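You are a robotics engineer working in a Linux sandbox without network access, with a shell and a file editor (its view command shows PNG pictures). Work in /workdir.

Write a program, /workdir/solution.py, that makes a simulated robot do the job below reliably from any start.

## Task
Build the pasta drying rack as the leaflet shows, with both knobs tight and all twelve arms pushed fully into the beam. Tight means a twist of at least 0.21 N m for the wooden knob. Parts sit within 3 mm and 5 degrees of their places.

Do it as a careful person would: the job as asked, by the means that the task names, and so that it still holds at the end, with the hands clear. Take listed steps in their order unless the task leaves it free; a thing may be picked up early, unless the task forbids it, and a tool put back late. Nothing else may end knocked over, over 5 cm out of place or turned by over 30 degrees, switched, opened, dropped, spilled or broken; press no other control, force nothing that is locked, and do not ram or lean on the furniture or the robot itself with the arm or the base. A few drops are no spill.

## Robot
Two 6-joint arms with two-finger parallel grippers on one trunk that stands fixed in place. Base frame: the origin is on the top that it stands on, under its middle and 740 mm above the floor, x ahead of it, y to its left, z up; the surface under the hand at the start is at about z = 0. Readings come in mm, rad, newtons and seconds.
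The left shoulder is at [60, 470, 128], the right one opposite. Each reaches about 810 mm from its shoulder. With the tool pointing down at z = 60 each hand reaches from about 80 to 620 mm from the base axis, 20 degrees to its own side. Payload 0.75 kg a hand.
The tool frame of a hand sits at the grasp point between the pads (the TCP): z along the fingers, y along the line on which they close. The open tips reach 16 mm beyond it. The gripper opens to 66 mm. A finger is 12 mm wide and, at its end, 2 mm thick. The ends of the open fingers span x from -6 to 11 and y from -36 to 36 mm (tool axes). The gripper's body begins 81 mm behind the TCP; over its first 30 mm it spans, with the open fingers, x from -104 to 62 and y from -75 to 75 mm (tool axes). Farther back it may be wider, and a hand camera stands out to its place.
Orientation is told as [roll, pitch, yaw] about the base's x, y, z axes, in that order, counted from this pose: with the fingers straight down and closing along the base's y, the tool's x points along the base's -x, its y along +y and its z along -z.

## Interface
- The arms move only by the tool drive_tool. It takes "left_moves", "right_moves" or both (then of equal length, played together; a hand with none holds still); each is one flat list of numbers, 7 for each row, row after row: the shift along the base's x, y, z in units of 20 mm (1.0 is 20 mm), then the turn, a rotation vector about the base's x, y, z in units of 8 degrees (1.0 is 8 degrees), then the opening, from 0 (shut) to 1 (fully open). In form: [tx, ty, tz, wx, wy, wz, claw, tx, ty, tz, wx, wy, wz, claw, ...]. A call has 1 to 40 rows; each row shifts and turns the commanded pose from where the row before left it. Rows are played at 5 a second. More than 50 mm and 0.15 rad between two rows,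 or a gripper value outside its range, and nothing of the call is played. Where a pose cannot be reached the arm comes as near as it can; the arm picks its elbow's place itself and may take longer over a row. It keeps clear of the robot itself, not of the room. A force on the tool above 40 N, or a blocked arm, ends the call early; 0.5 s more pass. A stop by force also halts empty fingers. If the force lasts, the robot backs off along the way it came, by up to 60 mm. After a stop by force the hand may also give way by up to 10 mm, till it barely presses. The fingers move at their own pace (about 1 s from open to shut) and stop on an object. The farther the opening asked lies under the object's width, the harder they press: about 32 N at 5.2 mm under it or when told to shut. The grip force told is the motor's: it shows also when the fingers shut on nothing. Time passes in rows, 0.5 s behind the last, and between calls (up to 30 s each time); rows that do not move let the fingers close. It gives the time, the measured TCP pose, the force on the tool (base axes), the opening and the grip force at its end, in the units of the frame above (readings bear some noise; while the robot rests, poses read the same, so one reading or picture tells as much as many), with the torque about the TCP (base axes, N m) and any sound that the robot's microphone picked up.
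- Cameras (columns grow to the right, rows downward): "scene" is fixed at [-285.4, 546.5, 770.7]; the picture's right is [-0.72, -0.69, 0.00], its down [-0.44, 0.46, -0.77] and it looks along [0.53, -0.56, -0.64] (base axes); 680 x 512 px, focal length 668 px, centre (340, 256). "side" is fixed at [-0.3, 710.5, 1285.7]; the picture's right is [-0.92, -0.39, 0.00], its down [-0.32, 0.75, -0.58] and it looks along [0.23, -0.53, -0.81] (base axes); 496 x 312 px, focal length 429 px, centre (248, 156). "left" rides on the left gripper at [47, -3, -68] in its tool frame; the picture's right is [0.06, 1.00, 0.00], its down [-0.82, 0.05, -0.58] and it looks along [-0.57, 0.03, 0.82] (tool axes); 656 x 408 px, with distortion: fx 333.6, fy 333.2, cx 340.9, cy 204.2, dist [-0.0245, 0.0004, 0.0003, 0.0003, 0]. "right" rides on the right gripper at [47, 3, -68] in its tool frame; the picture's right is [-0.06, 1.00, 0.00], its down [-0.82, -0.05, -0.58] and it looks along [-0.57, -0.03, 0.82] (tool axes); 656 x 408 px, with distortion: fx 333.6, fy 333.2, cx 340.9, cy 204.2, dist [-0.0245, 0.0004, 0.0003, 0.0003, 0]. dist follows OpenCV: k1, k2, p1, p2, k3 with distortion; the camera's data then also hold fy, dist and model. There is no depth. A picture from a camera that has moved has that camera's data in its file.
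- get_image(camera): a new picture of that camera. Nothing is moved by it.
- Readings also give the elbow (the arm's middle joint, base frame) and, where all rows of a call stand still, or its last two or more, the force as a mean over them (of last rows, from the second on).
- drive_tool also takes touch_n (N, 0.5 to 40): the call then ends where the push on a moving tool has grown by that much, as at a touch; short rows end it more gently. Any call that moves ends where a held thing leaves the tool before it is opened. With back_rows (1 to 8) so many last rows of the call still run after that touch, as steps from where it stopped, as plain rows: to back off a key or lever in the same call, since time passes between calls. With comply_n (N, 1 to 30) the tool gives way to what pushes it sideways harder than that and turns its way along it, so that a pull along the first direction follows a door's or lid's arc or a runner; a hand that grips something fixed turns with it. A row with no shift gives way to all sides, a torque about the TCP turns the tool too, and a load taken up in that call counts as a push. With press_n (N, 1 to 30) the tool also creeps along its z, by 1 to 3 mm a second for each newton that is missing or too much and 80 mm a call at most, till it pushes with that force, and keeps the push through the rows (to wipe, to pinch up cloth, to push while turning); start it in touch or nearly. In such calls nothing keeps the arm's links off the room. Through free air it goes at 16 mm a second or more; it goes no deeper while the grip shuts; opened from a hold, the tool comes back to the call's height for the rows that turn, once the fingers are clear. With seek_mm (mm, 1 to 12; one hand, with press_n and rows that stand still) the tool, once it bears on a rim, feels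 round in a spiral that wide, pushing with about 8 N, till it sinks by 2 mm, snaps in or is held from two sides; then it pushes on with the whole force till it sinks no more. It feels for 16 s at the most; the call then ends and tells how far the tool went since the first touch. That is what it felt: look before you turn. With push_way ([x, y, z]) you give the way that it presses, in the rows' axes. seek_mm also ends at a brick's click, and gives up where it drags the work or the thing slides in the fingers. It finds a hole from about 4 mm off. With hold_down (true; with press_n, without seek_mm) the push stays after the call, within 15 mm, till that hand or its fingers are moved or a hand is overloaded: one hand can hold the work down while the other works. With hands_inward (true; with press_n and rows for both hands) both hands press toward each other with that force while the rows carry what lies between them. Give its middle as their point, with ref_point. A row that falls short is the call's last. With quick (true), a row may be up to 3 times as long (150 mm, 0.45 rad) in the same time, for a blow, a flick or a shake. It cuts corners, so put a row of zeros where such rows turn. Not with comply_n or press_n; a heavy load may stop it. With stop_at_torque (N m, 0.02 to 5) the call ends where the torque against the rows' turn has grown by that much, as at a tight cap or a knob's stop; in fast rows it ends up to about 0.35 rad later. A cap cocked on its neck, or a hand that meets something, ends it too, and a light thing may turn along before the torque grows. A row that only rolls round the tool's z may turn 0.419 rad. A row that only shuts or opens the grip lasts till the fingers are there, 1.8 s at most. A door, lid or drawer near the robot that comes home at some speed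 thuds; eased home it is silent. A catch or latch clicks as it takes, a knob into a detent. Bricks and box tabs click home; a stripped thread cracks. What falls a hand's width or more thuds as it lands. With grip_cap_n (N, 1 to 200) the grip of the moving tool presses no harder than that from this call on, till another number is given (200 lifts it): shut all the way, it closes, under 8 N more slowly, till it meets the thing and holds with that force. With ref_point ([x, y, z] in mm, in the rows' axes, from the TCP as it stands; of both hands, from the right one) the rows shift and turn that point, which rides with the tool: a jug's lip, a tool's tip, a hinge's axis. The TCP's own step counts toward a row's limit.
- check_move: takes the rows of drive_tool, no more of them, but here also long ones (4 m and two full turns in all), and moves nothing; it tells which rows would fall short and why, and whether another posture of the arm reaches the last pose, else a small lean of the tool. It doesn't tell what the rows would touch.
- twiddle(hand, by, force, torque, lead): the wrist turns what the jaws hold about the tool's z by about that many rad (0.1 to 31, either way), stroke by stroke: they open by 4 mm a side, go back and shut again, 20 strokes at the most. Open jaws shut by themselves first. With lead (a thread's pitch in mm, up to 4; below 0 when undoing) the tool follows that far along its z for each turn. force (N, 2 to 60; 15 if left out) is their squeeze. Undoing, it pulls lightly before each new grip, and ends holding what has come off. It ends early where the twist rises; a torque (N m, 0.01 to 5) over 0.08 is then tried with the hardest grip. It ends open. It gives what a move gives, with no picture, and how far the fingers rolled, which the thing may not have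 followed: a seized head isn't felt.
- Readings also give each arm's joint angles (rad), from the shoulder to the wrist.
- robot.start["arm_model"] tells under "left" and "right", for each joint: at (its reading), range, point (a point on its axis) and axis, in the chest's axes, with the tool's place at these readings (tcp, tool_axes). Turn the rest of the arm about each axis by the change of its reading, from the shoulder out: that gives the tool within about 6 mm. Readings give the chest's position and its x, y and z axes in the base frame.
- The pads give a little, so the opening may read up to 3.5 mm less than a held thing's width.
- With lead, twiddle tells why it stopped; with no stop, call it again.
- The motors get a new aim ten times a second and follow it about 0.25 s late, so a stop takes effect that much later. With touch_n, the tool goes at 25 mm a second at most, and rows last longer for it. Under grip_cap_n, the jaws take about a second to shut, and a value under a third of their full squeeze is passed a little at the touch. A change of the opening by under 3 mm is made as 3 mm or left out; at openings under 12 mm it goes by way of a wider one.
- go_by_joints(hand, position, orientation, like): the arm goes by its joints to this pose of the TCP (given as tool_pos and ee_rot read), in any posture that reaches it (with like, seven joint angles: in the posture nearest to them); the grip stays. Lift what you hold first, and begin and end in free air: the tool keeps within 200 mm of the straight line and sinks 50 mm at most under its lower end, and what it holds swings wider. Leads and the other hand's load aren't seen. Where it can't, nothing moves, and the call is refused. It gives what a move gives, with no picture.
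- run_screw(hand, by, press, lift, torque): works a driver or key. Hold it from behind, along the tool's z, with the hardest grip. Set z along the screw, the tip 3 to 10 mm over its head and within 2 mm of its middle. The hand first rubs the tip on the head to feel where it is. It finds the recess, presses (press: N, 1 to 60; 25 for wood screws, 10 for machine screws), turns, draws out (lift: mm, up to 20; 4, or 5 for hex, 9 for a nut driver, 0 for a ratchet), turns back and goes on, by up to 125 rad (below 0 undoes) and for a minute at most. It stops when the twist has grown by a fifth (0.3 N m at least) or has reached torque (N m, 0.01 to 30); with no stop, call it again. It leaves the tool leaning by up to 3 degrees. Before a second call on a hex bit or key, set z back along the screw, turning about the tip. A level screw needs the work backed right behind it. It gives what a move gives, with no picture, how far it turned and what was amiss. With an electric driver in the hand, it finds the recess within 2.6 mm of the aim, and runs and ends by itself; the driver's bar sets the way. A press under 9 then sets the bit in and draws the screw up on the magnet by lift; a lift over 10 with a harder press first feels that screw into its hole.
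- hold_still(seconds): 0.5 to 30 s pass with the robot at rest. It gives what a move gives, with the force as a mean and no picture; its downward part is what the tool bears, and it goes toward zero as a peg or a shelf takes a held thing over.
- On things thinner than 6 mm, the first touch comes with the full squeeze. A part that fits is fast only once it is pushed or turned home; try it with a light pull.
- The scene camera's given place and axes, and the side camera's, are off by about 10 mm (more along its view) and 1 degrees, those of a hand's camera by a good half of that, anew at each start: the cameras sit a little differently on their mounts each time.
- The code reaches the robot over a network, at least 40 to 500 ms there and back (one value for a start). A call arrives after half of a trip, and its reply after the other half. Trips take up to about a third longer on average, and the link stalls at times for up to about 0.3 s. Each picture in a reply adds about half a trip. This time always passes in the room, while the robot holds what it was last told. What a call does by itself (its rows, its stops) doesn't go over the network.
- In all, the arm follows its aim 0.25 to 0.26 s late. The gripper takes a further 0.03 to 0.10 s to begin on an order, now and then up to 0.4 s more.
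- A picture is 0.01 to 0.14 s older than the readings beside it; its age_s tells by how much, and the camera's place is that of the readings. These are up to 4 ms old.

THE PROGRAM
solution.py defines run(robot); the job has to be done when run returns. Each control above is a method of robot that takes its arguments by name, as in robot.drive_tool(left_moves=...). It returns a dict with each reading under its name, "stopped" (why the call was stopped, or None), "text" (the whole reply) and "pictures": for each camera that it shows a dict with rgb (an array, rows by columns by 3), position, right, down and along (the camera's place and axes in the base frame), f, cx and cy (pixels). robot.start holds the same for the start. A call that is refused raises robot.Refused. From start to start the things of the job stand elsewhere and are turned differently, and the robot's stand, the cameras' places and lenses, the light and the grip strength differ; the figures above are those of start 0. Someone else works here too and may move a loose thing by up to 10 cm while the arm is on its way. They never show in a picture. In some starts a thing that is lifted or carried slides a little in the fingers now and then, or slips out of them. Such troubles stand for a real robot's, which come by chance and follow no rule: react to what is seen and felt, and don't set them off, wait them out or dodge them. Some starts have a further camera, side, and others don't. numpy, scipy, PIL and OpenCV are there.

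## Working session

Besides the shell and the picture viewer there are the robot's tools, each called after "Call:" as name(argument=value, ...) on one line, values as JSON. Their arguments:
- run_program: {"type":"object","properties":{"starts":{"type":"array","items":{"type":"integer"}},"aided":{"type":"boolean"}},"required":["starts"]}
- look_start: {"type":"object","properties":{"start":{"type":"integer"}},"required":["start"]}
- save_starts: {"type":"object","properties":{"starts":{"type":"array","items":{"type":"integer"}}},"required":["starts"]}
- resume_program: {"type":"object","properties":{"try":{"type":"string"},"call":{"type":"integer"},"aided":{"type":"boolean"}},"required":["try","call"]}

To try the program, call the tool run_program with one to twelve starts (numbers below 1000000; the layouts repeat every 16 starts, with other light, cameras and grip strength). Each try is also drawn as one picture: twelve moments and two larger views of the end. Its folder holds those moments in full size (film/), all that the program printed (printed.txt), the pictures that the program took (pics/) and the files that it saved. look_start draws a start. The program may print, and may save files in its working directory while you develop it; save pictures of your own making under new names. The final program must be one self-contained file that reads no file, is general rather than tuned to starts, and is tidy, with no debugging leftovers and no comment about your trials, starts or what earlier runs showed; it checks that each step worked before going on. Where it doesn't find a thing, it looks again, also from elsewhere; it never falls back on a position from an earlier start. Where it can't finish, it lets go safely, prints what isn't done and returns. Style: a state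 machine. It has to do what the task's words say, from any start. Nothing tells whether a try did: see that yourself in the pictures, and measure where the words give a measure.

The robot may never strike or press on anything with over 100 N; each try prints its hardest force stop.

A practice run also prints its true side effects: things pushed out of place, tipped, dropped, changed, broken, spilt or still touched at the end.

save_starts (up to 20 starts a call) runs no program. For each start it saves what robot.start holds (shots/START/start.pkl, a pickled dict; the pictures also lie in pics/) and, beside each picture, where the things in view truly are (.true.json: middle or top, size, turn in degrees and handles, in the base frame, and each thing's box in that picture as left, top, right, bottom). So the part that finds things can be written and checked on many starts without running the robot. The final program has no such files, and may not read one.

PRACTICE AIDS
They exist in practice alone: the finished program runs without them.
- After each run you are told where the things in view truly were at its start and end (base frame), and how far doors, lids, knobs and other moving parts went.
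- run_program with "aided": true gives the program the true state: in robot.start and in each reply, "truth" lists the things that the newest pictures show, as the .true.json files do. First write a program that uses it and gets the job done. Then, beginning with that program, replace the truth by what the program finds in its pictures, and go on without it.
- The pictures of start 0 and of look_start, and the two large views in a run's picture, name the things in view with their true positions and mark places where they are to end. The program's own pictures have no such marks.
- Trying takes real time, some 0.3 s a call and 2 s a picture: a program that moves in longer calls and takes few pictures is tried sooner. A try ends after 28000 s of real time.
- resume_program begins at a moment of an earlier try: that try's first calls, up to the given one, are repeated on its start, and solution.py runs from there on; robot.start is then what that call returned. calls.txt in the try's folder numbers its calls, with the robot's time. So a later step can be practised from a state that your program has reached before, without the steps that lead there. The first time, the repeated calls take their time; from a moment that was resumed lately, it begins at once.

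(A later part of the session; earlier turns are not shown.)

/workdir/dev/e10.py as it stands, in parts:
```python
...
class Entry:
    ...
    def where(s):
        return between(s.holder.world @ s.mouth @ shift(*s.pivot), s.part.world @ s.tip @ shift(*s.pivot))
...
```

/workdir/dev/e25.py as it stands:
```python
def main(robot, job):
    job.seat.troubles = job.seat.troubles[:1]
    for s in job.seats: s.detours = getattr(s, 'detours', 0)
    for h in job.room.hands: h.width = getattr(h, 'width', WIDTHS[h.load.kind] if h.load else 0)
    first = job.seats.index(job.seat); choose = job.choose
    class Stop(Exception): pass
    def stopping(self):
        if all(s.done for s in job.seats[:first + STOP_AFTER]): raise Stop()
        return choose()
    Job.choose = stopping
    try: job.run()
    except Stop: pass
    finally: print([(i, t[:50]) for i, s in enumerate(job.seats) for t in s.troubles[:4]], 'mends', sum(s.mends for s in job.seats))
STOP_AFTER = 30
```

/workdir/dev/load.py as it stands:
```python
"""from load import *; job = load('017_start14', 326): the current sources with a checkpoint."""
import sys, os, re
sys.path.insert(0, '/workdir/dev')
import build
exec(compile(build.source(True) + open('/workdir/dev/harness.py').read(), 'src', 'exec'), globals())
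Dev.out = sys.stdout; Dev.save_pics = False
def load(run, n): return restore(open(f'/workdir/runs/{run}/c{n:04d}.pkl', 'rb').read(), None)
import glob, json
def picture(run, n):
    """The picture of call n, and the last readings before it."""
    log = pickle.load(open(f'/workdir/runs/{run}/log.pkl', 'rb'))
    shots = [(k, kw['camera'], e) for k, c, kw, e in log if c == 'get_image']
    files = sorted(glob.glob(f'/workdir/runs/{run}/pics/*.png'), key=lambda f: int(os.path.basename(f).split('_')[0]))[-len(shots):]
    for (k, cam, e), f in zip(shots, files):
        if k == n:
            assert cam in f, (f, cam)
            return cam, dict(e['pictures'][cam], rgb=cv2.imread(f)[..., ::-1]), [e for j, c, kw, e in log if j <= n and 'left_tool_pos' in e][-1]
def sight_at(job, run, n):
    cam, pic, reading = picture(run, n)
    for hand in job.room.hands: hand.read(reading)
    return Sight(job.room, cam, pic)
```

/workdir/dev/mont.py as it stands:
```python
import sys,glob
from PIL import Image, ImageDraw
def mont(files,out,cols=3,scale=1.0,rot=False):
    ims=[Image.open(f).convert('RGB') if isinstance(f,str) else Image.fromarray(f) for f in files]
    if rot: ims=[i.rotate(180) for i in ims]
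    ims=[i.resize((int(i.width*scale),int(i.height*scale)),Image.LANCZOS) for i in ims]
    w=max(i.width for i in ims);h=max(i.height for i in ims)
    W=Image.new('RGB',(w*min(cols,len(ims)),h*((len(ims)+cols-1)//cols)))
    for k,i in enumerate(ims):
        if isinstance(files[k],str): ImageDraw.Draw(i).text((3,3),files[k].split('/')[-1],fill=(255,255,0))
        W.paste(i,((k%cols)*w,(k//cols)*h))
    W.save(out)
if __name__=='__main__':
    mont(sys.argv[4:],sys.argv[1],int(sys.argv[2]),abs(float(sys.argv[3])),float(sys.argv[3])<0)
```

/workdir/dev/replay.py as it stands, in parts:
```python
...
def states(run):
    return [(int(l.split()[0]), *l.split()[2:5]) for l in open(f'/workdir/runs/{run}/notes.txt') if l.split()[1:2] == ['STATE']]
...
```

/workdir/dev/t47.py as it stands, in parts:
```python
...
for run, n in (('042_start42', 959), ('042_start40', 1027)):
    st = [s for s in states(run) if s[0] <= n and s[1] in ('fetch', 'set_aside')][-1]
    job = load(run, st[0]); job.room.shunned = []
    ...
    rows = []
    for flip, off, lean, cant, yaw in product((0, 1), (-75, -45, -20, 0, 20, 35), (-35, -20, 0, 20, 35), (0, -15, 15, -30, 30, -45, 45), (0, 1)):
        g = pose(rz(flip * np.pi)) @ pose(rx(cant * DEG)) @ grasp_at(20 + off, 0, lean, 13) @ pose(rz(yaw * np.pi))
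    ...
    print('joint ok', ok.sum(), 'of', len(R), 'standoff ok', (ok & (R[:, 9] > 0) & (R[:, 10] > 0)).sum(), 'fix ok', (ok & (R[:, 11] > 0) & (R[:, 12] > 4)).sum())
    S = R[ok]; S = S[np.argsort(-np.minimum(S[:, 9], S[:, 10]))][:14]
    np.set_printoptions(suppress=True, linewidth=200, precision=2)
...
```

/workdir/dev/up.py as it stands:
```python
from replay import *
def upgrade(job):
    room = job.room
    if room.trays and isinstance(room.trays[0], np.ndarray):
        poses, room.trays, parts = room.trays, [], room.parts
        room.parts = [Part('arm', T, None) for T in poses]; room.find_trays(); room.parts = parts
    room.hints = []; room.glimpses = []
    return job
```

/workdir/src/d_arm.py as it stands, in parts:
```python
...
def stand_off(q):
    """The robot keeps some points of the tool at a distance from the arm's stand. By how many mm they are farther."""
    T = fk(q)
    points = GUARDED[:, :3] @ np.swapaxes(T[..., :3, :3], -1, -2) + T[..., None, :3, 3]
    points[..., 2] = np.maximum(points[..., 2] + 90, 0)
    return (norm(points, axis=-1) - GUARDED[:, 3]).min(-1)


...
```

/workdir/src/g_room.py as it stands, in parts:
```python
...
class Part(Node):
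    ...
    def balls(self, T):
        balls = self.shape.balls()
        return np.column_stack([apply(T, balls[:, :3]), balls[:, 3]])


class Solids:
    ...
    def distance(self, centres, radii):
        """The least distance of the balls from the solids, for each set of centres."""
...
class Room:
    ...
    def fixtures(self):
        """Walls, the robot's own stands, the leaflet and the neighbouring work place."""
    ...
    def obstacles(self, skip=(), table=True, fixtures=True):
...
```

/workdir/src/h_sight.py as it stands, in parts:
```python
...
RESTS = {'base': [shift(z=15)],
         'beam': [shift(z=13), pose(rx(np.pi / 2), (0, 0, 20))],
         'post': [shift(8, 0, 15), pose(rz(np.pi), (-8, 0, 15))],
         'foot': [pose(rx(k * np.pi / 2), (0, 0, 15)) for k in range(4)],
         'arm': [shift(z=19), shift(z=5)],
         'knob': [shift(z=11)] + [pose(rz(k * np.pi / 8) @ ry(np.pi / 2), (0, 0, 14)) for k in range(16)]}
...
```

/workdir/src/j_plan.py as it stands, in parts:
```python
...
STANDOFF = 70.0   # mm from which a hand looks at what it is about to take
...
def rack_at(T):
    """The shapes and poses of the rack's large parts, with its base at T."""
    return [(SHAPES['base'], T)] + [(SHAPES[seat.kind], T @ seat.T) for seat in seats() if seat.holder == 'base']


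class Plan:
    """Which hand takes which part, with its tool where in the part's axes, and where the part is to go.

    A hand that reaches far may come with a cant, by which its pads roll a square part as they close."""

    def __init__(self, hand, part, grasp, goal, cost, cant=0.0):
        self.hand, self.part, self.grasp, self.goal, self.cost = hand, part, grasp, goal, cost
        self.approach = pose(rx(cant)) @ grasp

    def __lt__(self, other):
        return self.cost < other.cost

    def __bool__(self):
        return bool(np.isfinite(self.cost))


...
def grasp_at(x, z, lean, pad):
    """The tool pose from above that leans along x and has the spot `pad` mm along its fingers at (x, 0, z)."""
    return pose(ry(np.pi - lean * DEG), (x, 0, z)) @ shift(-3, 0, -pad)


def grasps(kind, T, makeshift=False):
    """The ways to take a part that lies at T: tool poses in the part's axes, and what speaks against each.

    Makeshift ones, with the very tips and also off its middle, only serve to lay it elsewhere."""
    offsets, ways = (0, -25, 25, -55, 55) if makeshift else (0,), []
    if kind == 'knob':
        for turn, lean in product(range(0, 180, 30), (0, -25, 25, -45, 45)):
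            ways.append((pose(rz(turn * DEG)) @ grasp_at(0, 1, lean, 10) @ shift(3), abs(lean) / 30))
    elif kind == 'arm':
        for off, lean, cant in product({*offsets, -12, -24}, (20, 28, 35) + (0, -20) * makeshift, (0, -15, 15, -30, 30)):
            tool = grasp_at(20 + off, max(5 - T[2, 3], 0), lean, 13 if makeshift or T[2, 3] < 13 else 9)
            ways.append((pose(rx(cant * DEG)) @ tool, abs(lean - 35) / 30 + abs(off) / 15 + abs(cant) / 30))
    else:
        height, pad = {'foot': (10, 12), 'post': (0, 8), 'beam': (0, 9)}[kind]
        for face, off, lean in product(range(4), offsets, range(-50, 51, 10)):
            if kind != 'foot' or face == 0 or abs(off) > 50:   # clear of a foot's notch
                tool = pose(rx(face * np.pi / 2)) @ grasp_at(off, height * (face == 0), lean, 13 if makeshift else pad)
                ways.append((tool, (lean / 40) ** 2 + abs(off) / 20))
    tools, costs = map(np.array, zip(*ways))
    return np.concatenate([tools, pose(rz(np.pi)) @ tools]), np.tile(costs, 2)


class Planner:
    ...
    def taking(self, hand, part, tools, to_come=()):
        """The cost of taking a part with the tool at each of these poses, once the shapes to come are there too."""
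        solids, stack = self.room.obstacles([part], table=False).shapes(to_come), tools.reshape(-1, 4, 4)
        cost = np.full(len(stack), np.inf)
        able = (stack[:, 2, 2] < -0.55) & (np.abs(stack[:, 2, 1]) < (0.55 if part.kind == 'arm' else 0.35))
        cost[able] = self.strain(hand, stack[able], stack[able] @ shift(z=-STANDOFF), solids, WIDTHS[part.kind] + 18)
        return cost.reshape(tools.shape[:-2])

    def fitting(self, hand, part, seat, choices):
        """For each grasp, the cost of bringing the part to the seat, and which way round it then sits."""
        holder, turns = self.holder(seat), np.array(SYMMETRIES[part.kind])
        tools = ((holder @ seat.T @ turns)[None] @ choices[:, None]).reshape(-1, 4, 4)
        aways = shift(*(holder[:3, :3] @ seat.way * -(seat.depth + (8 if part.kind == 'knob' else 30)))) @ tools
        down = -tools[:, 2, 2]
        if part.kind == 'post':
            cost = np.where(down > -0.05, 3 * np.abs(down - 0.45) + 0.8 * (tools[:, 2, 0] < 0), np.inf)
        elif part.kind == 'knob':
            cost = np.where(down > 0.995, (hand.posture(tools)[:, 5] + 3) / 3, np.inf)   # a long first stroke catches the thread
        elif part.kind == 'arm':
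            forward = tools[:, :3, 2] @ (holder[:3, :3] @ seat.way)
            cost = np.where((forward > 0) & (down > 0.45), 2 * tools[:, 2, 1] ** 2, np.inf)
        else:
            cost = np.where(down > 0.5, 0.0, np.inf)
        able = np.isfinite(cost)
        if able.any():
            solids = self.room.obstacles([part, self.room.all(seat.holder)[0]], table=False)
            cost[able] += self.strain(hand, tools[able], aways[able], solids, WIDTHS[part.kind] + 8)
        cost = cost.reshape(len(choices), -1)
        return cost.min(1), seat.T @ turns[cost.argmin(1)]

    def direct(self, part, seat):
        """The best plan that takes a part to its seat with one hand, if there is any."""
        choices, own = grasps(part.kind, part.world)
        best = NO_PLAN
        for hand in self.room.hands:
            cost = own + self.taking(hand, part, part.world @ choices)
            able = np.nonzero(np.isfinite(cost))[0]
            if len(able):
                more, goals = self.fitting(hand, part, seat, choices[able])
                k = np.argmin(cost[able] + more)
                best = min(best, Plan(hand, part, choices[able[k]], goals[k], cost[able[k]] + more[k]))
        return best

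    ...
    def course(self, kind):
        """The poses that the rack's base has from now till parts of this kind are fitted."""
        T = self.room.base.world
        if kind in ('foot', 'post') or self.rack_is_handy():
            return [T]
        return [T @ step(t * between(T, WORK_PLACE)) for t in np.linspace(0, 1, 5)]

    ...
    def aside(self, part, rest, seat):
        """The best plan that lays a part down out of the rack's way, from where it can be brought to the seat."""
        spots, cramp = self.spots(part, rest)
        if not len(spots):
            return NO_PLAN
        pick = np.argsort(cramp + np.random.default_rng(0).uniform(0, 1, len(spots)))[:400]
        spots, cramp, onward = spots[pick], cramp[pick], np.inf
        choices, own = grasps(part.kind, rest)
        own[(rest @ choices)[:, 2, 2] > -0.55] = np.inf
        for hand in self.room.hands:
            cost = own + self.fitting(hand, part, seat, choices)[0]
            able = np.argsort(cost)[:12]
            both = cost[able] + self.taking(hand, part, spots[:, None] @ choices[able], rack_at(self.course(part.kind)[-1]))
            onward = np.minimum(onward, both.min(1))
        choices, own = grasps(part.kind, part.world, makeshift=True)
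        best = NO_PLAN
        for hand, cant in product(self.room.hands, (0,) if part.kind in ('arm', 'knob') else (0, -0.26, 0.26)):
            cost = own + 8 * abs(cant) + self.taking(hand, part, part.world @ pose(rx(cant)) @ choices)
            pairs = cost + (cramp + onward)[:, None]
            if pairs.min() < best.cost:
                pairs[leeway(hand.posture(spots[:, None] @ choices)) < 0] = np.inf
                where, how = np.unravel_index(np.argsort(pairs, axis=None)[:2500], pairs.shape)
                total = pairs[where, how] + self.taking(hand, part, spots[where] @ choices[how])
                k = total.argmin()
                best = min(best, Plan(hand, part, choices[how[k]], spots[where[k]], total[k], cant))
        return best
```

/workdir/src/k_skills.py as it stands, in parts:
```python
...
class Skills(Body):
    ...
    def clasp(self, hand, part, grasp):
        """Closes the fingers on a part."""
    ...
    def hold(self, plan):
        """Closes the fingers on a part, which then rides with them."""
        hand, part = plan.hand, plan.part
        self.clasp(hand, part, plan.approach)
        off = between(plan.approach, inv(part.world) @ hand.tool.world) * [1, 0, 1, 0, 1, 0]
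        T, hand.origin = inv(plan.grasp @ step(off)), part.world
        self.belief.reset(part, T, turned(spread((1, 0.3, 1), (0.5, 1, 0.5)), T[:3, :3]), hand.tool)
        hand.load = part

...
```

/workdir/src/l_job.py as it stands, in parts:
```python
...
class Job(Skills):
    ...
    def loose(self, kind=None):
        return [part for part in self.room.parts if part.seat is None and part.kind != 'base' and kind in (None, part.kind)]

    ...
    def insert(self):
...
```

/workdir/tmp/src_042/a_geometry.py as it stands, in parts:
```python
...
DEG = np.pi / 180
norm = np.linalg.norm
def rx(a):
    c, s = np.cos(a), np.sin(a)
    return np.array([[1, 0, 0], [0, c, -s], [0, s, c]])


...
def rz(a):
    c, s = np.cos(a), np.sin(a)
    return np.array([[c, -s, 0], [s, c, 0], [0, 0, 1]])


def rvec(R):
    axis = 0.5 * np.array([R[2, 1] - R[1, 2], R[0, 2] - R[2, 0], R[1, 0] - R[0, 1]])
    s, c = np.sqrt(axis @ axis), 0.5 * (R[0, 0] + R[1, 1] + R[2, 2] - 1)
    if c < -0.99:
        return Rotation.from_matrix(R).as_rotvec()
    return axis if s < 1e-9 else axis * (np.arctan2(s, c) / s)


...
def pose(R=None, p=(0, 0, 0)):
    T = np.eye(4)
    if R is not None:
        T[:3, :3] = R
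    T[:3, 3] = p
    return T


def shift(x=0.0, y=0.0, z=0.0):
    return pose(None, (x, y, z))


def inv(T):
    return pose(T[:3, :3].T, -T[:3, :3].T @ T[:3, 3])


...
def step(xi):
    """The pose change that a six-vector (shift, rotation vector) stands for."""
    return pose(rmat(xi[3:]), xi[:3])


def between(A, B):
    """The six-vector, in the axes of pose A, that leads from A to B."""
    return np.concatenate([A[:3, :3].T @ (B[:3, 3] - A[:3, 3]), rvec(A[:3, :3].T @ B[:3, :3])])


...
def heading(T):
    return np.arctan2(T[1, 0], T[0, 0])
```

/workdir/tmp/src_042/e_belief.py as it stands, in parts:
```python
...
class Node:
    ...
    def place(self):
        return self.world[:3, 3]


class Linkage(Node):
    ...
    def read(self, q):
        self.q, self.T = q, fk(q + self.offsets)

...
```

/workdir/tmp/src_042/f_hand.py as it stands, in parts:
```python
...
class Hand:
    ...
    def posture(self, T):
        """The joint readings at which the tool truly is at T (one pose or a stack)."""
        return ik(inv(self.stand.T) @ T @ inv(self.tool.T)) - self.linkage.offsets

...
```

```bash
cd /workdir && python3 - <<'EOF'
s = open('dev/t47.py').read()
s = s.replace("S = R[ok]; S = S[np.argsort(-np.minimum(S[:, 9], S[:, 10]))][:14]", "print(job.room.right_wall); S = R[ok & (R[:, 11] > 0) & (R[:, 12] > 4) & (R[:, 13] > 0)]; S = S[np.argsort(-np.minimum(S[:, 9], S[:, 10]))][:22]")
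s = s.replace("(-75, -45, -20, 0, 20, 35)", "(-20, -12, 0, 35)")
open('dev/t47.py', 'w').write(s)
EOF
python3 dev/t47.py; cat dev/t46.py; cat dev/e26.py
```

```text
042_start42 [ 203. -567.   19.] [ 0.06  1.   -0.  ] [  60. -468.  127.]
joint ok 458 of 560 standoff ok 192 fix ok 147
-680.0
[[  1.     1.     0.     0.   -30.     0.61   2.     0.62   4.    16.43  57.52  18.66  16.41   0.22]
 [  1.     1.    35.    20.   -15.     0.4    2.     0.54   2.    12.28  37.74  18.62  41.42   3.96]
 [  1.     1.     0.     0.   -15.     0.47   2.     0.65   2.    11.86  40.73  20.03  18.87   3.4 ]
 [  1.     1.   -12.     0.   -30.     0.59   2.     0.61   4.     9.27  51.9   30.63  28.39   0.22]
 [  1.     1.   -12.     0.   -15.     0.46   2.     0.63   2.     4.97  34.42  29.41  30.85   8.52]
 [  1.     1.   -20.     0.   -30.     0.58   2.     0.61   4.     4.84  48.47  29.7   36.37   0.23]
 [  0.     0.   -20.     0.    30.     0.58   2.     0.61   4.     1.72  46.08  28.45  42.36   0.23]
 [  1.     1.   -20.     0.   -15.     0.44   2.     0.62   2.     0.71  30.55  26.65  38.83   8.52]
 [  0.     0.   -12.     0.    30.     0.57   2.     0.61   4.    -2.15  43.15  27.8   44.88   0.23]
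 [  1.     1.     0.     0.     0.     0.34   2.     0.49   2.    -2.28  25.06  21.51  21.51   5.27]
 [  0.     0.   -20.     0.    15.     0.44   2.     0.61   2.    -2.45  27.83  25.32  43.36   8.53]
 [  1.     0.     0.    20.   -15.     0.37   2.     0.52   2.    -3.23  19.78  18.27  41.07   7.48]
 [  1.     1.     0.    20.   -15.     0.37   2.     0.52   2.    -4.34  19.21  35.41  42.91   6.34]
 [  0.     1.   -12.     0.    15.     0.43   2.     0.6    2.    -6.12  24.81   5.46   4.3    8.54]
 [  0.     0.   -12.     0.    15.     0.43   2.     0.6    2.    -6.6   24.47  24.63  43.25   8.54]
 [  1.     1.    35.    20.     0.     0.26   2.     0.37   2.    -6.64  16.58  20.33  38.46   7.17]
 [  1.     1.    35.    35.   -15.     0.31   2.     0.43   2.    -7.06  16.16  28.87  43.47   1.22]
 [  0.     0.     0.     0.    30.     0.56   2.     0.61   4.    -7.3   39.31  28.09  44.87   0.24]
 [  1.     1.   -12.     0.     0.     0.32   2.     0.47   2.    -9.1   17.84  26.86  33.49  13.62]
 [  1.     0.   -12.    20.   -15.     0.36   2.     0.52   2.    -9.4   14.66  26.33  42.86   7.49]
 [  1.     1.   -12.    20.   -15.     0.36   2.     0.52   2.    -9.85  14.14  30.16  42.89   8.2 ]
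 [  0.     0.     0.     0.    15.     0.41   2.     0.59   2.   -12.16  20.04  24.94  43.11   6.76]]
042_start40 [ 204. -536.   16.] [ 0.06  1.   -0.04] [  62. -475.  128.]
joint ok 442 of 560 standoff ok 63 fix ok 127
-640.0
[[  1.     0.     0.    20.   -45.     0.61   2.     0.52   4.     4.99  47.27   8.69  31.46   9.66]
 [  1.     1.     0.    20.   -45.     0.61   2.     0.52   4.     4.97  47.26  28.93  45.38   3.17]
 [  1.     0.     0.    35.   -45.     0.56   2.     0.52   4.     3.    35.41  26.14  45.03   0.33]
 [  1.     1.     0.    35.   -45.     0.56   2.     0.52   4.     2.98  35.39  29.85  45.03   0.33]
 [  1.     1.   -12.     0.   -45.     0.67   2.     0.49   4.     1.85  55.64  22.45  21.27   8.18]
 [  1.     0.   -12.    20.   -45.     0.61   2.     0.51   4.    -0.24  44.8   20.66  43.43   6.66]
 [  1.     1.   -12.    20.   -45.     0.61   2.     0.51   4.    -0.25  44.78  29.32  45.35   6.66]
 [  1.     1.   -20.     0.   -45.     0.66   2.     0.49   4.    -1.31  53.35  28.09  29.25  15.68]
 [  1.     0.     0.    20.   -30.     0.48   2.     0.66   2.    -1.75  29.65  11.38  35.38   9.81]
 [  1.     1.     0.    20.   -30.     0.48   2.     0.66   2.    -1.75  29.64  25.03  46.18   3.33]
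 [  1.     0.   -20.    20.   -45.     0.61   2.     0.5    4.    -3.25  43.56  27.5   45.32   0.69]
 [  1.     1.   -20.    20.   -45.     0.61   2.     0.5    4.    -3.26  43.55  29.59  45.32   0.69]
 [  0.     0.   -20.     0.    45.     0.66   2.     0.49   4.    -3.43  51.83  28.29  35.23  15.12]
 [  1.     1.   -12.     0.   -30.     0.53   2.     0.65   4.    -4.61  38.16  24.08  24.23  11.22]
 [  1.     1.    35.    20.   -15.     0.34   2.     0.49   2.    -5.01  24.09  12.88  38.1    4.17]
 [  0.     0.   -12.     0.    45.     0.65   2.     0.49   4.    -5.89  50.07  28.57  43.21   7.36]
 [  1.     1.     0.     0.   -15.     0.4    2.     0.57   2.    -6.7   23.92  13.78  15.2    0.59]
 [  1.     0.   -12.    20.   -30.     0.48   2.     0.66   4.    -6.96  26.89  23.35  46.19  18.88]
 [  1.     1.   -12.    20.   -30.     0.48   2.     0.66   4.    -6.97  26.89  25.44  46.19  15.32]
 [  1.     1.   -20.     0.   -30.     0.53   2.     0.65   4.    -7.95  35.63  24.36  32.21  18.57]
 [  1.     0.   -20.    20.   -30.     0.48   2.     0.65   4.   -10.16  25.51  23.92  46.19  12.18]
 [  1.     1.   -20.    20.   -30.     0.48   2.     0.65   4.   -10.16  25.5   25.72  46.19  11.26]]
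from load import *
from scipy.optimize import least_squares
B, FREE = pickle.load(open('/workdir/tmp/bound.pkl', 'rb'))
T = fk(B)
def clear(p):
    G = p[1:].reshape(-1, 4); G = np.concatenate([G, G * [1, -1, 1, 1]])
    c = G[:, :3] @ np.swapaxes(T[:, :3, :3], 1, 2) + T[:, None, :3, 3]
    c[..., 2] = np.maximum(c[..., 2] + p[0], 0)
    return (norm(c, axis=-1) - G[:, 3]).min(-1)
p0 = np.array([58, 0, 35, -98, 157, 0, 30, -50, 150, 3, 19, 0, 125, -50, 10, -110, 150.])
r = least_squares(lambda p: np.r_[(lambda d: d * np.where(d > 0, 3, 1))(clear(p)), 0.15 * (p - p0)], p0)
print(r.x[0], r.x[1:].reshape(-1, 4).round(), np.percentile(clear(r.x.round()), [0, 5, 25, 50, 75, 95, 100]))
def main(robot, job):
    [h.read(robot.start) for h in job.room.hands]; rng = np.random.default_rng(0); out = []
    for k in range(420):
        h = job.room.hands[int(k % 6 > 0)]
        bearing = rng.uniform(-1.2, 1.2); z = rng.choice([20, 30, 30, 60, 100])
        yaw = rng.choice([np.pi / 2, -np.pi / 2, rng.uniform(-np.pi, np.pi)]) + rng.normal(0, 0.4)
        R = rz(bearing + yaw) @ rx(rng.choice([0, 0, 15, -15]) * DEG) @ ry(np.pi - rng.uniform(-40, 40) * DEG)
        Ts = np.array([pose(R, rz(bearing) @ (r, 0, z - 128)) for r in 310 - 6 * np.arange(33)])
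        q = ik(Ts)
        if leeway(q[0]) < 0: continue
        T = np.concatenate([fk(np.linspace(h.aim, q[0], 9)[:-1]), Ts])
        rows = [h.row(B[:3, 3] - A[:3, 3], rvec(B[:3, :3] @ A[:3, :3].T)) for A, B in zip(T, T[1:])]
        for r in rows: r[-1] = 28 / 66
        try: text = robot.robot.check_move(**{h.name + '_moves': sum(rows, [])})['text']
        except robot.Refused as x: text = 'REFUSED ' + str(x)
        out.append((h.name, T, text))
    pickle.dump(out, open('checks.pkl', 'wb')); print(len(out), out[1][2][:500])
```

```bash
cd /workdir && grep -n "def find_walls" -A32 src/h_sight.py; ls runs/042_start40/pics | head -5; ls runs/042_start40/film | head -20; python3 dev/mont.py tmp/m.png 2 1 $(ls runs/042_start40/film/* | tail -1) $(ls runs/042_start42/film/* | tail -1)
```

```text
204:    def find_walls(self):
205-        """The table ends where its redness does, a little short of the walls."""
206-        redness = np.log((self.smooth[..., 0] + 4) / (self.smooth[..., 1] + 4))
207-        behind = 620 if self.room.leaflet is None else self.room.leaflet.place[0] + 100
208-        for wall, (x, y) in (('back_wall', np.mgrid[behind:950:2, -600:400:6]),
209-                             ('right_wall', np.mgrid[-540:-880:-2, 100:640:4][::-1])):
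210-            values, shown = self.from_above(redness, x, y, 0)
211-            values = cv2.blur(values, (1, 7))
212-            drop = (np.clip(values[:-8] - values[8:], -0.15, 0.15) * (shown[:-8] & shown[8:])).mean(1)
213-            if drop.max() > 0.008:
214-                setattr(self.room, wall, float((x if wall == 'back_wall' else y)[min(np.argmax(drop) + 9, len(x) - 1), 0]))
215-
216-    def find_leaflet(self):
217-        """The white sheet that leans behind the kit."""
218-        light, warmth, _ = self.tone()
219-        white = ((light > 0.3) & (warmth < -0.28)).astype(np.float32)
220-        x, y = (v.reshape(-1, 1) for v in np.mgrid[350:750:8, -500:250:8])
221-        across, up = (v.ravel() for v in np.meshgrid([-235, -195, -100, 0, 100, 195, 235], [-0.1, 0.04, 0.3, 0.6, 0.95, 1.1]))
222-        inside = (np.abs(across) < 210) & (up > 0) & (up < 1)
223-        values, shown = self.from_above(white, x + 148.5 * up, y + across, 257 * up + 0 * x)
224-        votes = ((values - 0.5) * shown) @ np.where(inside, 1.0, -1.0)
225-        best = np.argmax(votes)
226-        T = shift(x[best, 0], y[best, 0])
227-        fit = self.try_pose('leaflet', T, flat(T, 12, 3))
228-        if fit.support > 0.55:
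229-            self.room.leaflet = self.enter('leaflet', fit, T)
230-
231-    def candidates(self, kind, image, most):
232-        """Poses on the table at which a patch of the part's size and tone shows."""
233-        room, (length, width, height) = self.room, SIZES[kind]
234-        x, y = np.mgrid[-40:room.back_wall + 20:CELL, room.right_wall - 30:room.left_bound + 60:CELL]
235-        values, shown = self.from_above(image, x, y, height - 6)
236-        values, middle = values * shown, np.array([x.mean(), y.mean()])
000_left.json
000_left.png
000_right.json
000_right.png
000_scene.json
00_0s.png
01_59s.png
02_102s.png
03_164s.png
04_273s.png
05_425s.png
06_590s.png
07_810s.png
08_1008s.png
09_1248s.png
10_1458s.png
11_1725s.png
```

View /workdir/runs/042_start40/film.png

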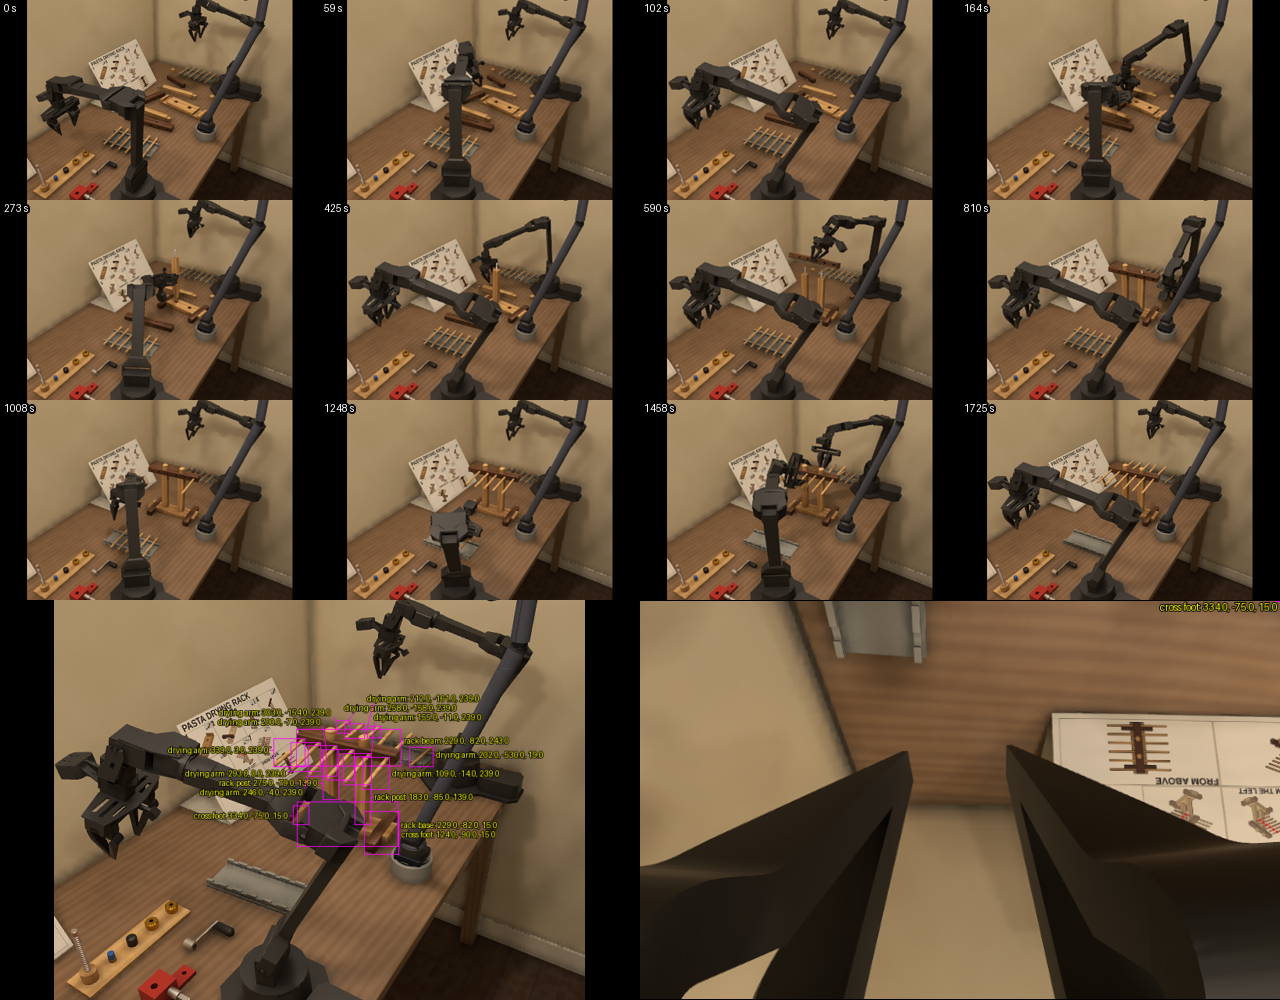

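```bash
cd /workdir && python3 - <<'EOF'
import sys; sys.path.insert(0, 'dev')
s = open('src/j_plan.py').read()
old = s[s.index("    offsets, ways = (0, -25, 25, -55, 55) if makeshift else (0,), []"):s.index("    tools, costs = map(np.array, zip(*ways))")]
new = '''    ways = []
    if kind == 'knob':
        for turn, lean in product(range(0, 180, 30), (0, -25, 25, -45, 45)):
            ways.append((pose(rz(turn * DEG)) @ grasp_at(0, 1, lean, 10) @ shift(3), abs(lean) / 30))
    elif kind == 'arm':
        for x, lean, cant in product((20, 8, -4) + (62,) * makeshift, (35, 28, 20) + (10, 0, -20) * makeshift, range(-45, 46, 15)):
            tool = grasp_at(x, max(5 - T[2, 3], 0), lean, 13 if makeshift or T[2, 3] < 13 else 9)
            if makeshift or abs(cant) < 45:
                ways.append((pose(rx(cant * DEG)) @ tool, abs(lean - 35) / 30 + min(abs(x - 20), 24) / 15 + (cant / 25) ** 2))
    else:
        height, pad = {'foot': (10, 12), 'post': (0, 8), 'beam': (0, 9)}[kind]
        for face, off, lean in product(range(4), (0,) + (-25, 25, -55, 55) * makeshift, range(-50, 51, 10)):
            if kind != 'foot' or face == 0 or abs(off) > 50:   # clear of a foot's notch
                tool = pose(rx(face * np.pi / 2)) @ grasp_at(off, height * (face == 0), lean, 13 if makeshift else pad)
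                ways.append((tool, (lean / 40) ** 2 + abs(off) / 20))
'''
s = s.replace(old, new).replace("(0.55 if part.kind == 'arm' else 0.35)", "(0.75 if part.kind == 'arm' else 0.35)")
open('src/j_plan.py', 'w').write(s)
s = open('dev/e25.py').read()
s = s.replace("    first = job", "    job.room.shunned = getattr(job.room, 'shunned', [])\n    first = job")
open('dev/e25.py', 'w').write(s)
EOF
cat > dev/t48.py <<'EOF'
from up import *
import glob, os
seen = {}
for d in sorted(glob.glob('/workdir/runs/042_*') + glob.glob('/workdir/runs/039_*') + glob.glob('/workdir/runs/038_*'))[::-1]:
    run = os.path.basename(d); n = int(run.split('start')[1])
    try:
        st = [s for s in states(run) if s[1] == 'fetch'][0]; job = upgrade(load(run, st[0]))
    except Exception as e: print(run, repr(e)[:50]); continue
    arms = job.loose('arm')
    near = [min(arms, key=lambda p: norm((p.place - h.stand.place)[:2])) for h in job.room.hands]
    print(n % 16, run, *[(p.place[:2].round().tolist(), round(heading(p.world) / DEG)) for p in near], job.room.right_wall)
run = '042_start40'
st = [s for s in states(run) if s[0] <= 1027 and s[1] in ('fetch', 'set_aside')][-1]
for dx, dy, wall in ((0, 0, -640), (-10, 0, -640), (-20, 0, -640), (0, 0, -625), (0, 15, -620), (-10, 15, -620), (0, -31, -680), (15, 0, -640), (30, 0, -640)):
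    job = load(run, st[0]); job.room.shunned = []; job.room.right_wall = wall
    part = min(job.loose('arm'), key=lambda p: p.place[0])
    part.T = shift(dx, dy, 19 - part.place[2]) @ part.T
    job.room.trays = [(shift(dx, dy) @ T, a, b) for T, a, b in job.room.trays]
    p = job.planner.direct(part, job.seat); how = 'direct'
    if not p: p = job.planner.aside(part, RESTS['arm'][1], job.seat); how = 'aside'
    print(part.place.round(), wall, how, round(p.cost, 1), *(((part.world @ p.approach)[:3, 2].round(2), p.grasp[:3, 3].round(), stand_off(p.hand.posture(part.world @ p.approach)).round()) if p else ()))
EOF
python3 dev/t48.py
```

```text
11 042_start43 ([354.0, 205.0], -77) ([219.0, -558.0], -73) -642.0
10 042_start42 ([366.0, 180.0], -73) ([202.0, -569.0], 86) -680.0
9 042_start41 ([314.0, 237.0], -85) ([283.0, -480.0], 61) -680.0
8 042_start40 ([175.0, 231.0], -85) ([204.0, -537.0], 86) -640.0
7 042_start39 ([260.0, 190.0], 88) ([233.0, -478.0], 69) -668.0
6 042_start38 ([286.0, 168.0], -84) ([350.0, -500.0], 81) -630.0
5 042_start37 ([289.0, 218.0], -91) ([275.0, -535.0], -91) -684.0
4 042_start36 ([297.0, 245.0], -90) ([253.0, -572.0], -78) -684.0
3 042_start35 ([296.0, 269.0], 84) ([295.0, -520.0], -74) -632.0
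2 042_start34 ([282.0, 228.0], 80) ([252.0, -591.0], -87) -686.0
1 042_start33 ([224.0, 283.0], -92) ([237.0, -504.0], 85) -630.0
0 042_start32 ([232.0, 276.0], 85) ([265.0, -517.0], 84) -636.0
15 039_start31 ([363.0, 146.0], -62) ([233.0, -512.0], -76) -678.0
14 039_start30 ([265.0, 285.0], 88) ([254.0, -507.0], 80) -636.0
13 039_start29 ([294.0, 157.0], -74) ([293.0, -613.0], -86) -690.0
12 039_start28 ([334.0, 229.0], 80) ([412.0, -528.0], 81) -682.0
11 038_start27 ([353.0, 201.0], -77) ([255.0, -545.0], -73) -682.0
038_start26 IndexError('list index out of range')
9 038_start25 ([310.0, 236.0], -85) ([281.0, -481.0], 61) -682.0
8 038_start24 ([176.0, 230.0], -85) ([210.0, -536.0], 86) -636.0
7 038_start23 ([259.0, 190.0], -93) ([230.0, -478.0], 69) -686.0
6 038_start22 ([285.0, 168.0], -84) ([348.0, -501.0], 81) -630.0
5 038_start21 ([288.0, 217.0], -91) ([274.0, -536.0], -92) -684.0
4 038_start20 ([294.0, 245.0], -90) ([249.0, -573.0], -77) -682.0
3 038_start19 ([297.0, 269.0], 84) ([300.0, -521.0], -74) -634.0
2 038_start18 ([282.0, 227.0], 80) ([332.0, -587.0], -87) -688.0
1 038_start17 ([226.0, 284.0], -92) ([239.0, -505.0], 85) -630.0
0 038_start16 ([235.0, 273.0], 86) ([265.0, -522.0], 84) -640.0
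[ 204. -536.   19.] -640 aside inf
[ 194. -536.   19.] -640 aside inf
[ 184. -536.   19.] -640 aside inf
[ 204. -536.   19.] -625 aside inf
[ 204. -521.   19.] -620 aside inf
[ 194. -521.   19.] -620 aside inf
[ 204. -567.   19.] -680 direct 3.1 [-0.47 -0.47 -0.75] [-18.  -5.   8.] 7.0
[ 219. -536.   19.] -640 direct 3.0 [-0.45 -0.57 -0.69] [-17.  -5.   8.] 3.0
[ 234. -536.   19.] -640 direct 2.0 [-0.25 -0.59 -0.77] [-17.  -2.   9.] 0.0
```

```bash
cd /workdir && grep -n "RESTS\b" src/h_sight.py | head -3; grep -n "^RESTS" -A6 src/h_sight.py; cat > dev/t49.py <<'EOF'
from up import *
run = '042_start40'
st = [s for s in states(run) if s[0] <= 1027 and s[1] in ('fetch', 'set_aside')][-1]; print(st)
job = load(run, st[0]); job.room.shunned = []
part = min(job.loose('arm'), key=lambda p: p.place[0]); part.T = shift(0, 0, 19 - part.place[2]) @ part.T
P = job.planner; hand = job.room.hands[1]; rest = RESTS['arm'][1]
choices, own = grasps('arm', part.world, True)
c = own + P.taking(hand, part, part.world @ choices)
print('takes', np.isfinite(c).sum())
for k in np.argsort(c)[:8]: print(c[k].round(1), (part.world @ choices[k])[:3, 2].round(2), choices[k][:3, 3].round(), stand_off(hand.posture(part.world @ choices[k])).round())
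spots, cramp = P.spots(part, rest); print('spots', len(spots))
pick = np.argsort(cramp + np.random.default_rng(0).uniform(0, 1, len(spots)))[:400]; spots = spots[pick]
for k in np.argsort(c)[:8]: print('lay', np.isfinite(P.taking(hand, part, spots @ choices[k])).sum())
ch, own = grasps('arm', rest); own[(rest @ ch)[:, 2, 2] > -0.55] = np.inf
cost = own + P.fitting(hand, part, job.seat, ch)[0]; able = np.argsort(cost)[:12]
print(np.isfinite(P.taking(hand, part, spots[:, None] @ ch[able], rack_at(P.course('arm')[-1]))).sum(0))
EOF
python3 dev/t49.py
```

```text
9:RESTS = {'base': [shift(z=15)],
35:        return [(T @ rest, 0.0) for rest in RESTS[kind][:2 if kind == 'post' else 1]]
37:        return [(T @ rest, 0.0) for rest in RESTS[kind]]
9:RESTS = {'base': [shift(z=15)],
10-         'beam': [shift(z=13), pose(rx(np.pi / 2), (0, 0, 20))],
11-         'post': [shift(8, 0, 15), pose(rz(np.pi), (-8, 0, 15))],
12-         'foot': [pose(rx(k * np.pi / 2), (0, 0, 15)) for k in range(4)],
13-         'arm': [shift(z=19), shift(z=5)],
14-         'knob': [shift(z=11)] + [pose(rz(k * np.pi / 8) @ ry(np.pi / 2), (0, 0, 14)) for k in range(16)]}
15-FINGER_MASK = np.array([(8.7, 0, 15.9), (8.7, 1.8, 15.9), (18, 22.5, -30.4), (18, 70, -30.4), (-23.5, 70, -44.4),
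(1024, 'set_aside', 'arm', '18')
takes 3
4.5 [-0.65 -0.45 -0.61] [-17.  -9.   9.] 4.0
4.8 [-0.69 -0.33 -0.65] [-18.  -9.   9.] 5.0
5.0 [-0.61 -0.56 -0.56] [-15.  -9.   9.] 3.0
inf [ 0.22 -0.39 -0.89] [-60.   3.  13.] -40.0
inf [ 0.45 -0.4  -0.8 ] [-60.   7.  11.] -58.0
inf [ 0.64 -0.41 -0.65] [-60.   9.   9.] -71.0
inf [-0.71 -0.16 -0.69] [-63.  -9.   9.] 30.0
inf [-0.5  -0.17 -0.85] [-63.  -7.  12.] 25.0
spots 3774
lay 0
lay 0
lay 0
lay 0
lay 0
lay 0
lay 0
lay 0
[100  99  97  94   0   0   0   0 102  97   0   0]
```

```bash
cd /workdir && python3 - <<'EOF'
s = open('src/j_plan.py').read()
def sub(a, b):
    global s
    assert s.count(a) == 1, (s.count(a), a)
    s = s.replace(a, b)
old = s[s.index("        for x, lean, cant in product((20, 8, -4)"):s.index("    else:\n        height, pad =")]
sub(old, '''        for x, lean in product((20, 8, -4) + (55, 62) * makeshift, (35, 28, 20) + (10, 0, -20) * makeshift):
            tool = grasp_at(x, max(5 - T[2, 3], 0), lean, 13 if makeshift or T[2, 3] < 13 else 9)
            ways.append((tool, abs(lean - 35) / 30 + min(abs(x - 20), 24) / 15))
''')
sub('''    A hand that reaches far may come with a cant, by which its pads roll a square part as they close."""

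    def __init__(self, hand, part, grasp, goal, cost, cant=0.0):
        self.hand, self.part, self.grasp, self.goal, self.cost = hand, part, grasp, goal, cost
        self.approach = pose(rx(cant)) @ grasp
''', '''    Very near its stand or far from it, a hand may have to come with a cant, by which it rolls the part."""

    def __init__(self, hand, part, grasp, goal, cost, cant=0):
        self.hand, self.part, self.grasp, self.goal, self.cost = hand, part, grasp, goal, cost
        self.cant = pose(rx(cant * DEG))
''')
sub('''    def fitting(self, hand''', '''    def canting(self, hand, part, choices, makeshift=False):
        """For each grasp, the least cost of taking the part where it lies, and the cant that this needs."""
        most = {'arm': 45, 'knob': 0}.get(part.kind, 15 * makeshift)
        cants = np.arange(-most, most + 1, 7.5 if part.kind == 'arm' else 15)
        tools = np.array([part.world @ pose(rx(cant * DEG)) @ choices for cant in cants])
        cost = self.taking(hand, part, tools) + 2.5 * (cants[:, None] / max(most, 1)) ** 2
        return cost.min(0), cants[cost.argmin(0)]

    def fitting(self, hand''')
sub('''            cost = own + self.taking(hand, part, part.world @ choices)
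            able = np.nonzero(np.isfinite(cost))[0]
            if len(able):
                more, goals = self.fitting(hand, part, seat, choices[able])
                k = np.argmin(cost[able] + more)
                best = min(best, Plan(hand, part, choices[able[k]], goals[k], cost[able[k]] + more[k]))
''', '''            cost, cants = self.canting(hand, part, choices)
            able = np.nonzero(np.isfinite(cost))[0]
            if len(able):
                more, goals = self.fitting(hand, part, seat, choices[able])
                total = (own + cost)[able] + more
                k = total.argmin()
                best = min(best, Plan(hand, part, choices[able[k]], goals[k], total[k], cants[able[k]]))
''')
sub('''        for hand, cant in product(self.room.hands, (0,) if part.kind in ('arm', 'knob') else (0, -0.26, 0.26)):
            cost = own + 8 * abs(cant) + self.taking(hand, part, part.world @ pose(rx(cant)) @ choices)
            pairs = cost + (cramp + onward)[:, None]
''', '''        for hand in self.room.hands:
            cost, cants = self.canting(hand, part, choices, makeshift=True)
            pairs = own + cost + (cramp + onward)[:, None]
''')
sub("spots[where[k]], total[k], cant))", "spots[where[k]], total[k], cants[how[k]]))")
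open('src/j_plan.py', 'w').write(s)
s = open('src/k_skills.py').read()
sub('''        self.clasp(hand, part, plan.approach)
        off = between(plan.approach, inv(part.world) @ hand.tool.world) * [1, 0, 1, 0, 1, 0]
        T, hand.origin = inv(plan.grasp @ step(off)), part.world
''', '''        self.clasp(hand, part, plan.cant @ plan.grasp)
        hand.origin = part.world @ plan.cant
        T = inv(plan.grasp @ step(between(hand.origin @ plan.grasp, hand.tool.world) * [1, 0, 1, 0, 1, 0]))
''')
open('src/k_skills.py', 'w').write(s)
EOF
grep -n "approach" src/*.py
cat > dev/t48.py <<'EOF'
from up import *
import glob, os, time
run = '042_start40'
def trial(tag, T, trays, wall):
    job = load(run, 1024); job.room.shunned = []; job.room.right_wall = wall
    part = min(job.loose('arm'), key=lambda p: p.place[0])
    for p in job.loose('arm'):
        if p is not part: job.room.parts.remove(p)
    part.T, job.room.trays = T, trays
    out = [tag, part.place.round(), wall]
    for how in ('direct', 'aside'):
        t = time.time()
        p = job.planner.direct(part, job.seat) if how == 'direct' else job.planner.aside(part, RESTS['arm'][1], job.seat)
        out += [how, '%.1f (%.1fs)' % (p.cost, time.time() - t)]
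        if p: out += ['cant %d x %d lean %d so %d' % (rvec(p.cant[:3, :3])[0] / DEG, p.grasp[0, 3], np.arcsin(p.grasp[0, 2]) / DEG, stand_off(p.hand.posture(part.world @ p.cant @ p.grasp)))]
    print(*out)
for r in ('042_start43', '042_start42', '042_start40', '042_start39', '042_start33', '039_start31', '039_start30'):
    job = upgrade(load(r, [s for s in states(r) if s[1] == 'fetch'][0][0]))
    part = min(job.loose('arm'), key=lambda p: norm((p.place - job.room.hands[1].stand.place)[:2]))
    T = pose(rz(heading(part.world)), (*part.place[:2], 19))
    for dx in (0, -10, -20) if r == '042_start40' else (0,):
        trial(r, shift(dx) @ T, [(shift(dx) @ A, a, b) for A, a, b in job.room.trays], job.room.right_wall)
EOF
python3 dev/t48.py
```

```text
042_start43 [ 219. -558.   19.] -642.0 direct 2.3 (0.1s) cant -22 x 18 lean 27 so 2 aside 3.4 (3.6s) cant -22 x 16 lean 27 so 3
042_start42 [ 202. -569.   19.] -680.0 direct 2.5 (0.0s) cant 22 x -19 lean -20 so 5 aside 3.6 (3.6s) cant 22 x -16 lean -27 so 0
042_start40 [ 204. -537.   19.] -640.0 direct 3.7 (0.0s) cant 37 x -18 lean -27 so 0 aside 4.7 (3.4s) cant 37 x -16 lean -27 so 1
042_start40 [ 194. -537.   19.] -640.0 direct inf (0.0s) aside inf (2.6s)
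042_start40 [ 184. -537.   19.] -640.0 direct inf (0.0s) aside inf (2.6s)
042_start39 [ 233. -478.   19.] -668.0 direct 2.3 (0.1s) cant 15 x 19 lean 20 so 1 aside 3.5 (3.4s) cant 15 x 18 lean 20 so 2
042_start33 [ 237. -504.   19.] -630.0 direct 2.0 (0.1s) cant 22 x -17 lean -35 so 6 aside 2.9 (3.6s) cant 15 x -15 lean -35 so 0
039_start31 [ 233. -512.   19.] -678.0 direct 2.2 (0.1s) cant -22 x 18 lean 27 so 5 aside 3.3 (3.5s) cant -22 x 15 lean 35 so 0
039_start30 [ 254. -507.   19.] -636.0 direct 1.3 (0.1s) cant 7 x -17 lean -35 so 9 aside 2.4 (3.6s) cant 7 x -15 lean -35 so 11
```

```bash
cd /workdir && cat > dev/t49.py <<'EOF'
from up import *
np.set_printoptions(suppress=True, linewidth=200, precision=1)
job = load('042_start40', 1024); job.room.shunned = []
part = min(job.loose('arm'), key=lambda p: p.place[0]); part.T = pose(rz(heading(part.world)), (204, -537, 19))
P = job.planner; hand = job.room.hands[1]
print([(T[:3, 3], heading(T) / DEG, a, b) for T, a, b in job.room.trays])
for x, lean, cant, yaw in product((55, 62), (20, 10), (22, 45), (0, 1)):
    T = part.world @ pose(rx(cant * DEG)) @ pose(rz(np.pi)) @ grasp_at(x, 0, lean, 13) @ pose(rz(yaw * np.pi))
    q, a = hand.posture(T), hand.posture(T @ shift(z=-STANDOFF))
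    s1 = job.room.fixtures(); s2 = job.room.obstacles([part], table=False, fixtures=False)
    print(x, lean, cant, yaw, q, np.array([stand_off(q), stand_off(a), s1.distance(*hand.balls(q[None], 28))[0], s1.distance(*hand.balls(a[None], 28))[0], s2.distance(*hand.balls(q[None], 28))[0]]))
EOF
python3 dev/t49.py
```

```text
[(array([ 284.4, -540.7,   19. ]), np.float64(85.95936034681894), np.float64(-179.78971507323843), np.float64(99.26845207575656)), (array([295.5, 241.3,  19. ]), np.float64(-85.2567521244382), np.float64(-139.09566929269636), np.float64(99.01760163312252))]
55 20 22 0 [-0.2 -0.1  2.5 -0.4  1.1  1.6] [  8.2  35.2 -27.9  -5.6  -0.4]
55 20 22 1 [-0.2 -0.1  2.5 -0.4  1.1 -1.5] [ 7.5 35.1  7.6 30.   4.2]
55 20 45 0 [-0.2  0.2  2.3 -0.4  1.4  1.5] [ 25.6  60.5 -30.9  -9.8  -8.1]
55 20 45 1 [-0.2  0.2  2.3 -0.4  1.4 -1.6] [25.5 60.5  5.5 26.6 -6.1]
55 10 22 0 [-0.4 -0.1  2.5 -0.3  1.1  1.4] [ 14.9  44.3 -52.2 -41.7   2.3]
55 10 22 1 [-0.4 -0.1  2.5 -0.3  1.1 -1.8] [14.9 44.2 -9.7  0.8  6.7]
55 10 45 0 [-0.3  0.2  2.3 -0.3  1.4  1.4] [ 27.   69.3 -55.  -45.9  -4.3]
55 10 45 1 [-0.3  0.2  2.3 -0.3  1.4 -1.7] [ 27.   69.2 -11.7  -2.6  -2.6]
62 20 22 0 [-0.3 -0.1  2.5 -0.5  1.1  1.6] [ 12.1  38.5 -34.9 -12.5   5.4]
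62 20 22 1 [-0.3 -0.1  2.5 -0.5  1.1 -1.6] [10.4 38.5  0.6 23.   8.6]
62 20 45 0 [-0.2  0.2  2.3 -0.5  1.4  1.5] [ 30.1  63.4 -37.9 -16.8  -4. ]
62 20 45 1 [-0.2  0.2  2.3 -0.5  1.4 -1.6] [30.  63.4 -1.5 19.6 -4.4]
62 10 22 0 [-0.4 -0.1  2.5 -0.3  1.1  1.4] [ 19.   47.9 -59.2 -48.7   8.2]
62 10 22 1 [-0.4 -0.1  2.5 -0.3  1.1 -1.8] [ 19.   47.9 -16.7  -6.2  12.5]
62 10 45 0 [-0.3  0.2  2.3 -0.3  1.4  1.4] [ 31.6  72.5 -62.  -52.8   1.2]
62 10 45 1 [-0.3  0.2  2.3 -0.3  1.4 -1.7] [ 31.5  72.5 -18.7  -9.6   0.4]
```

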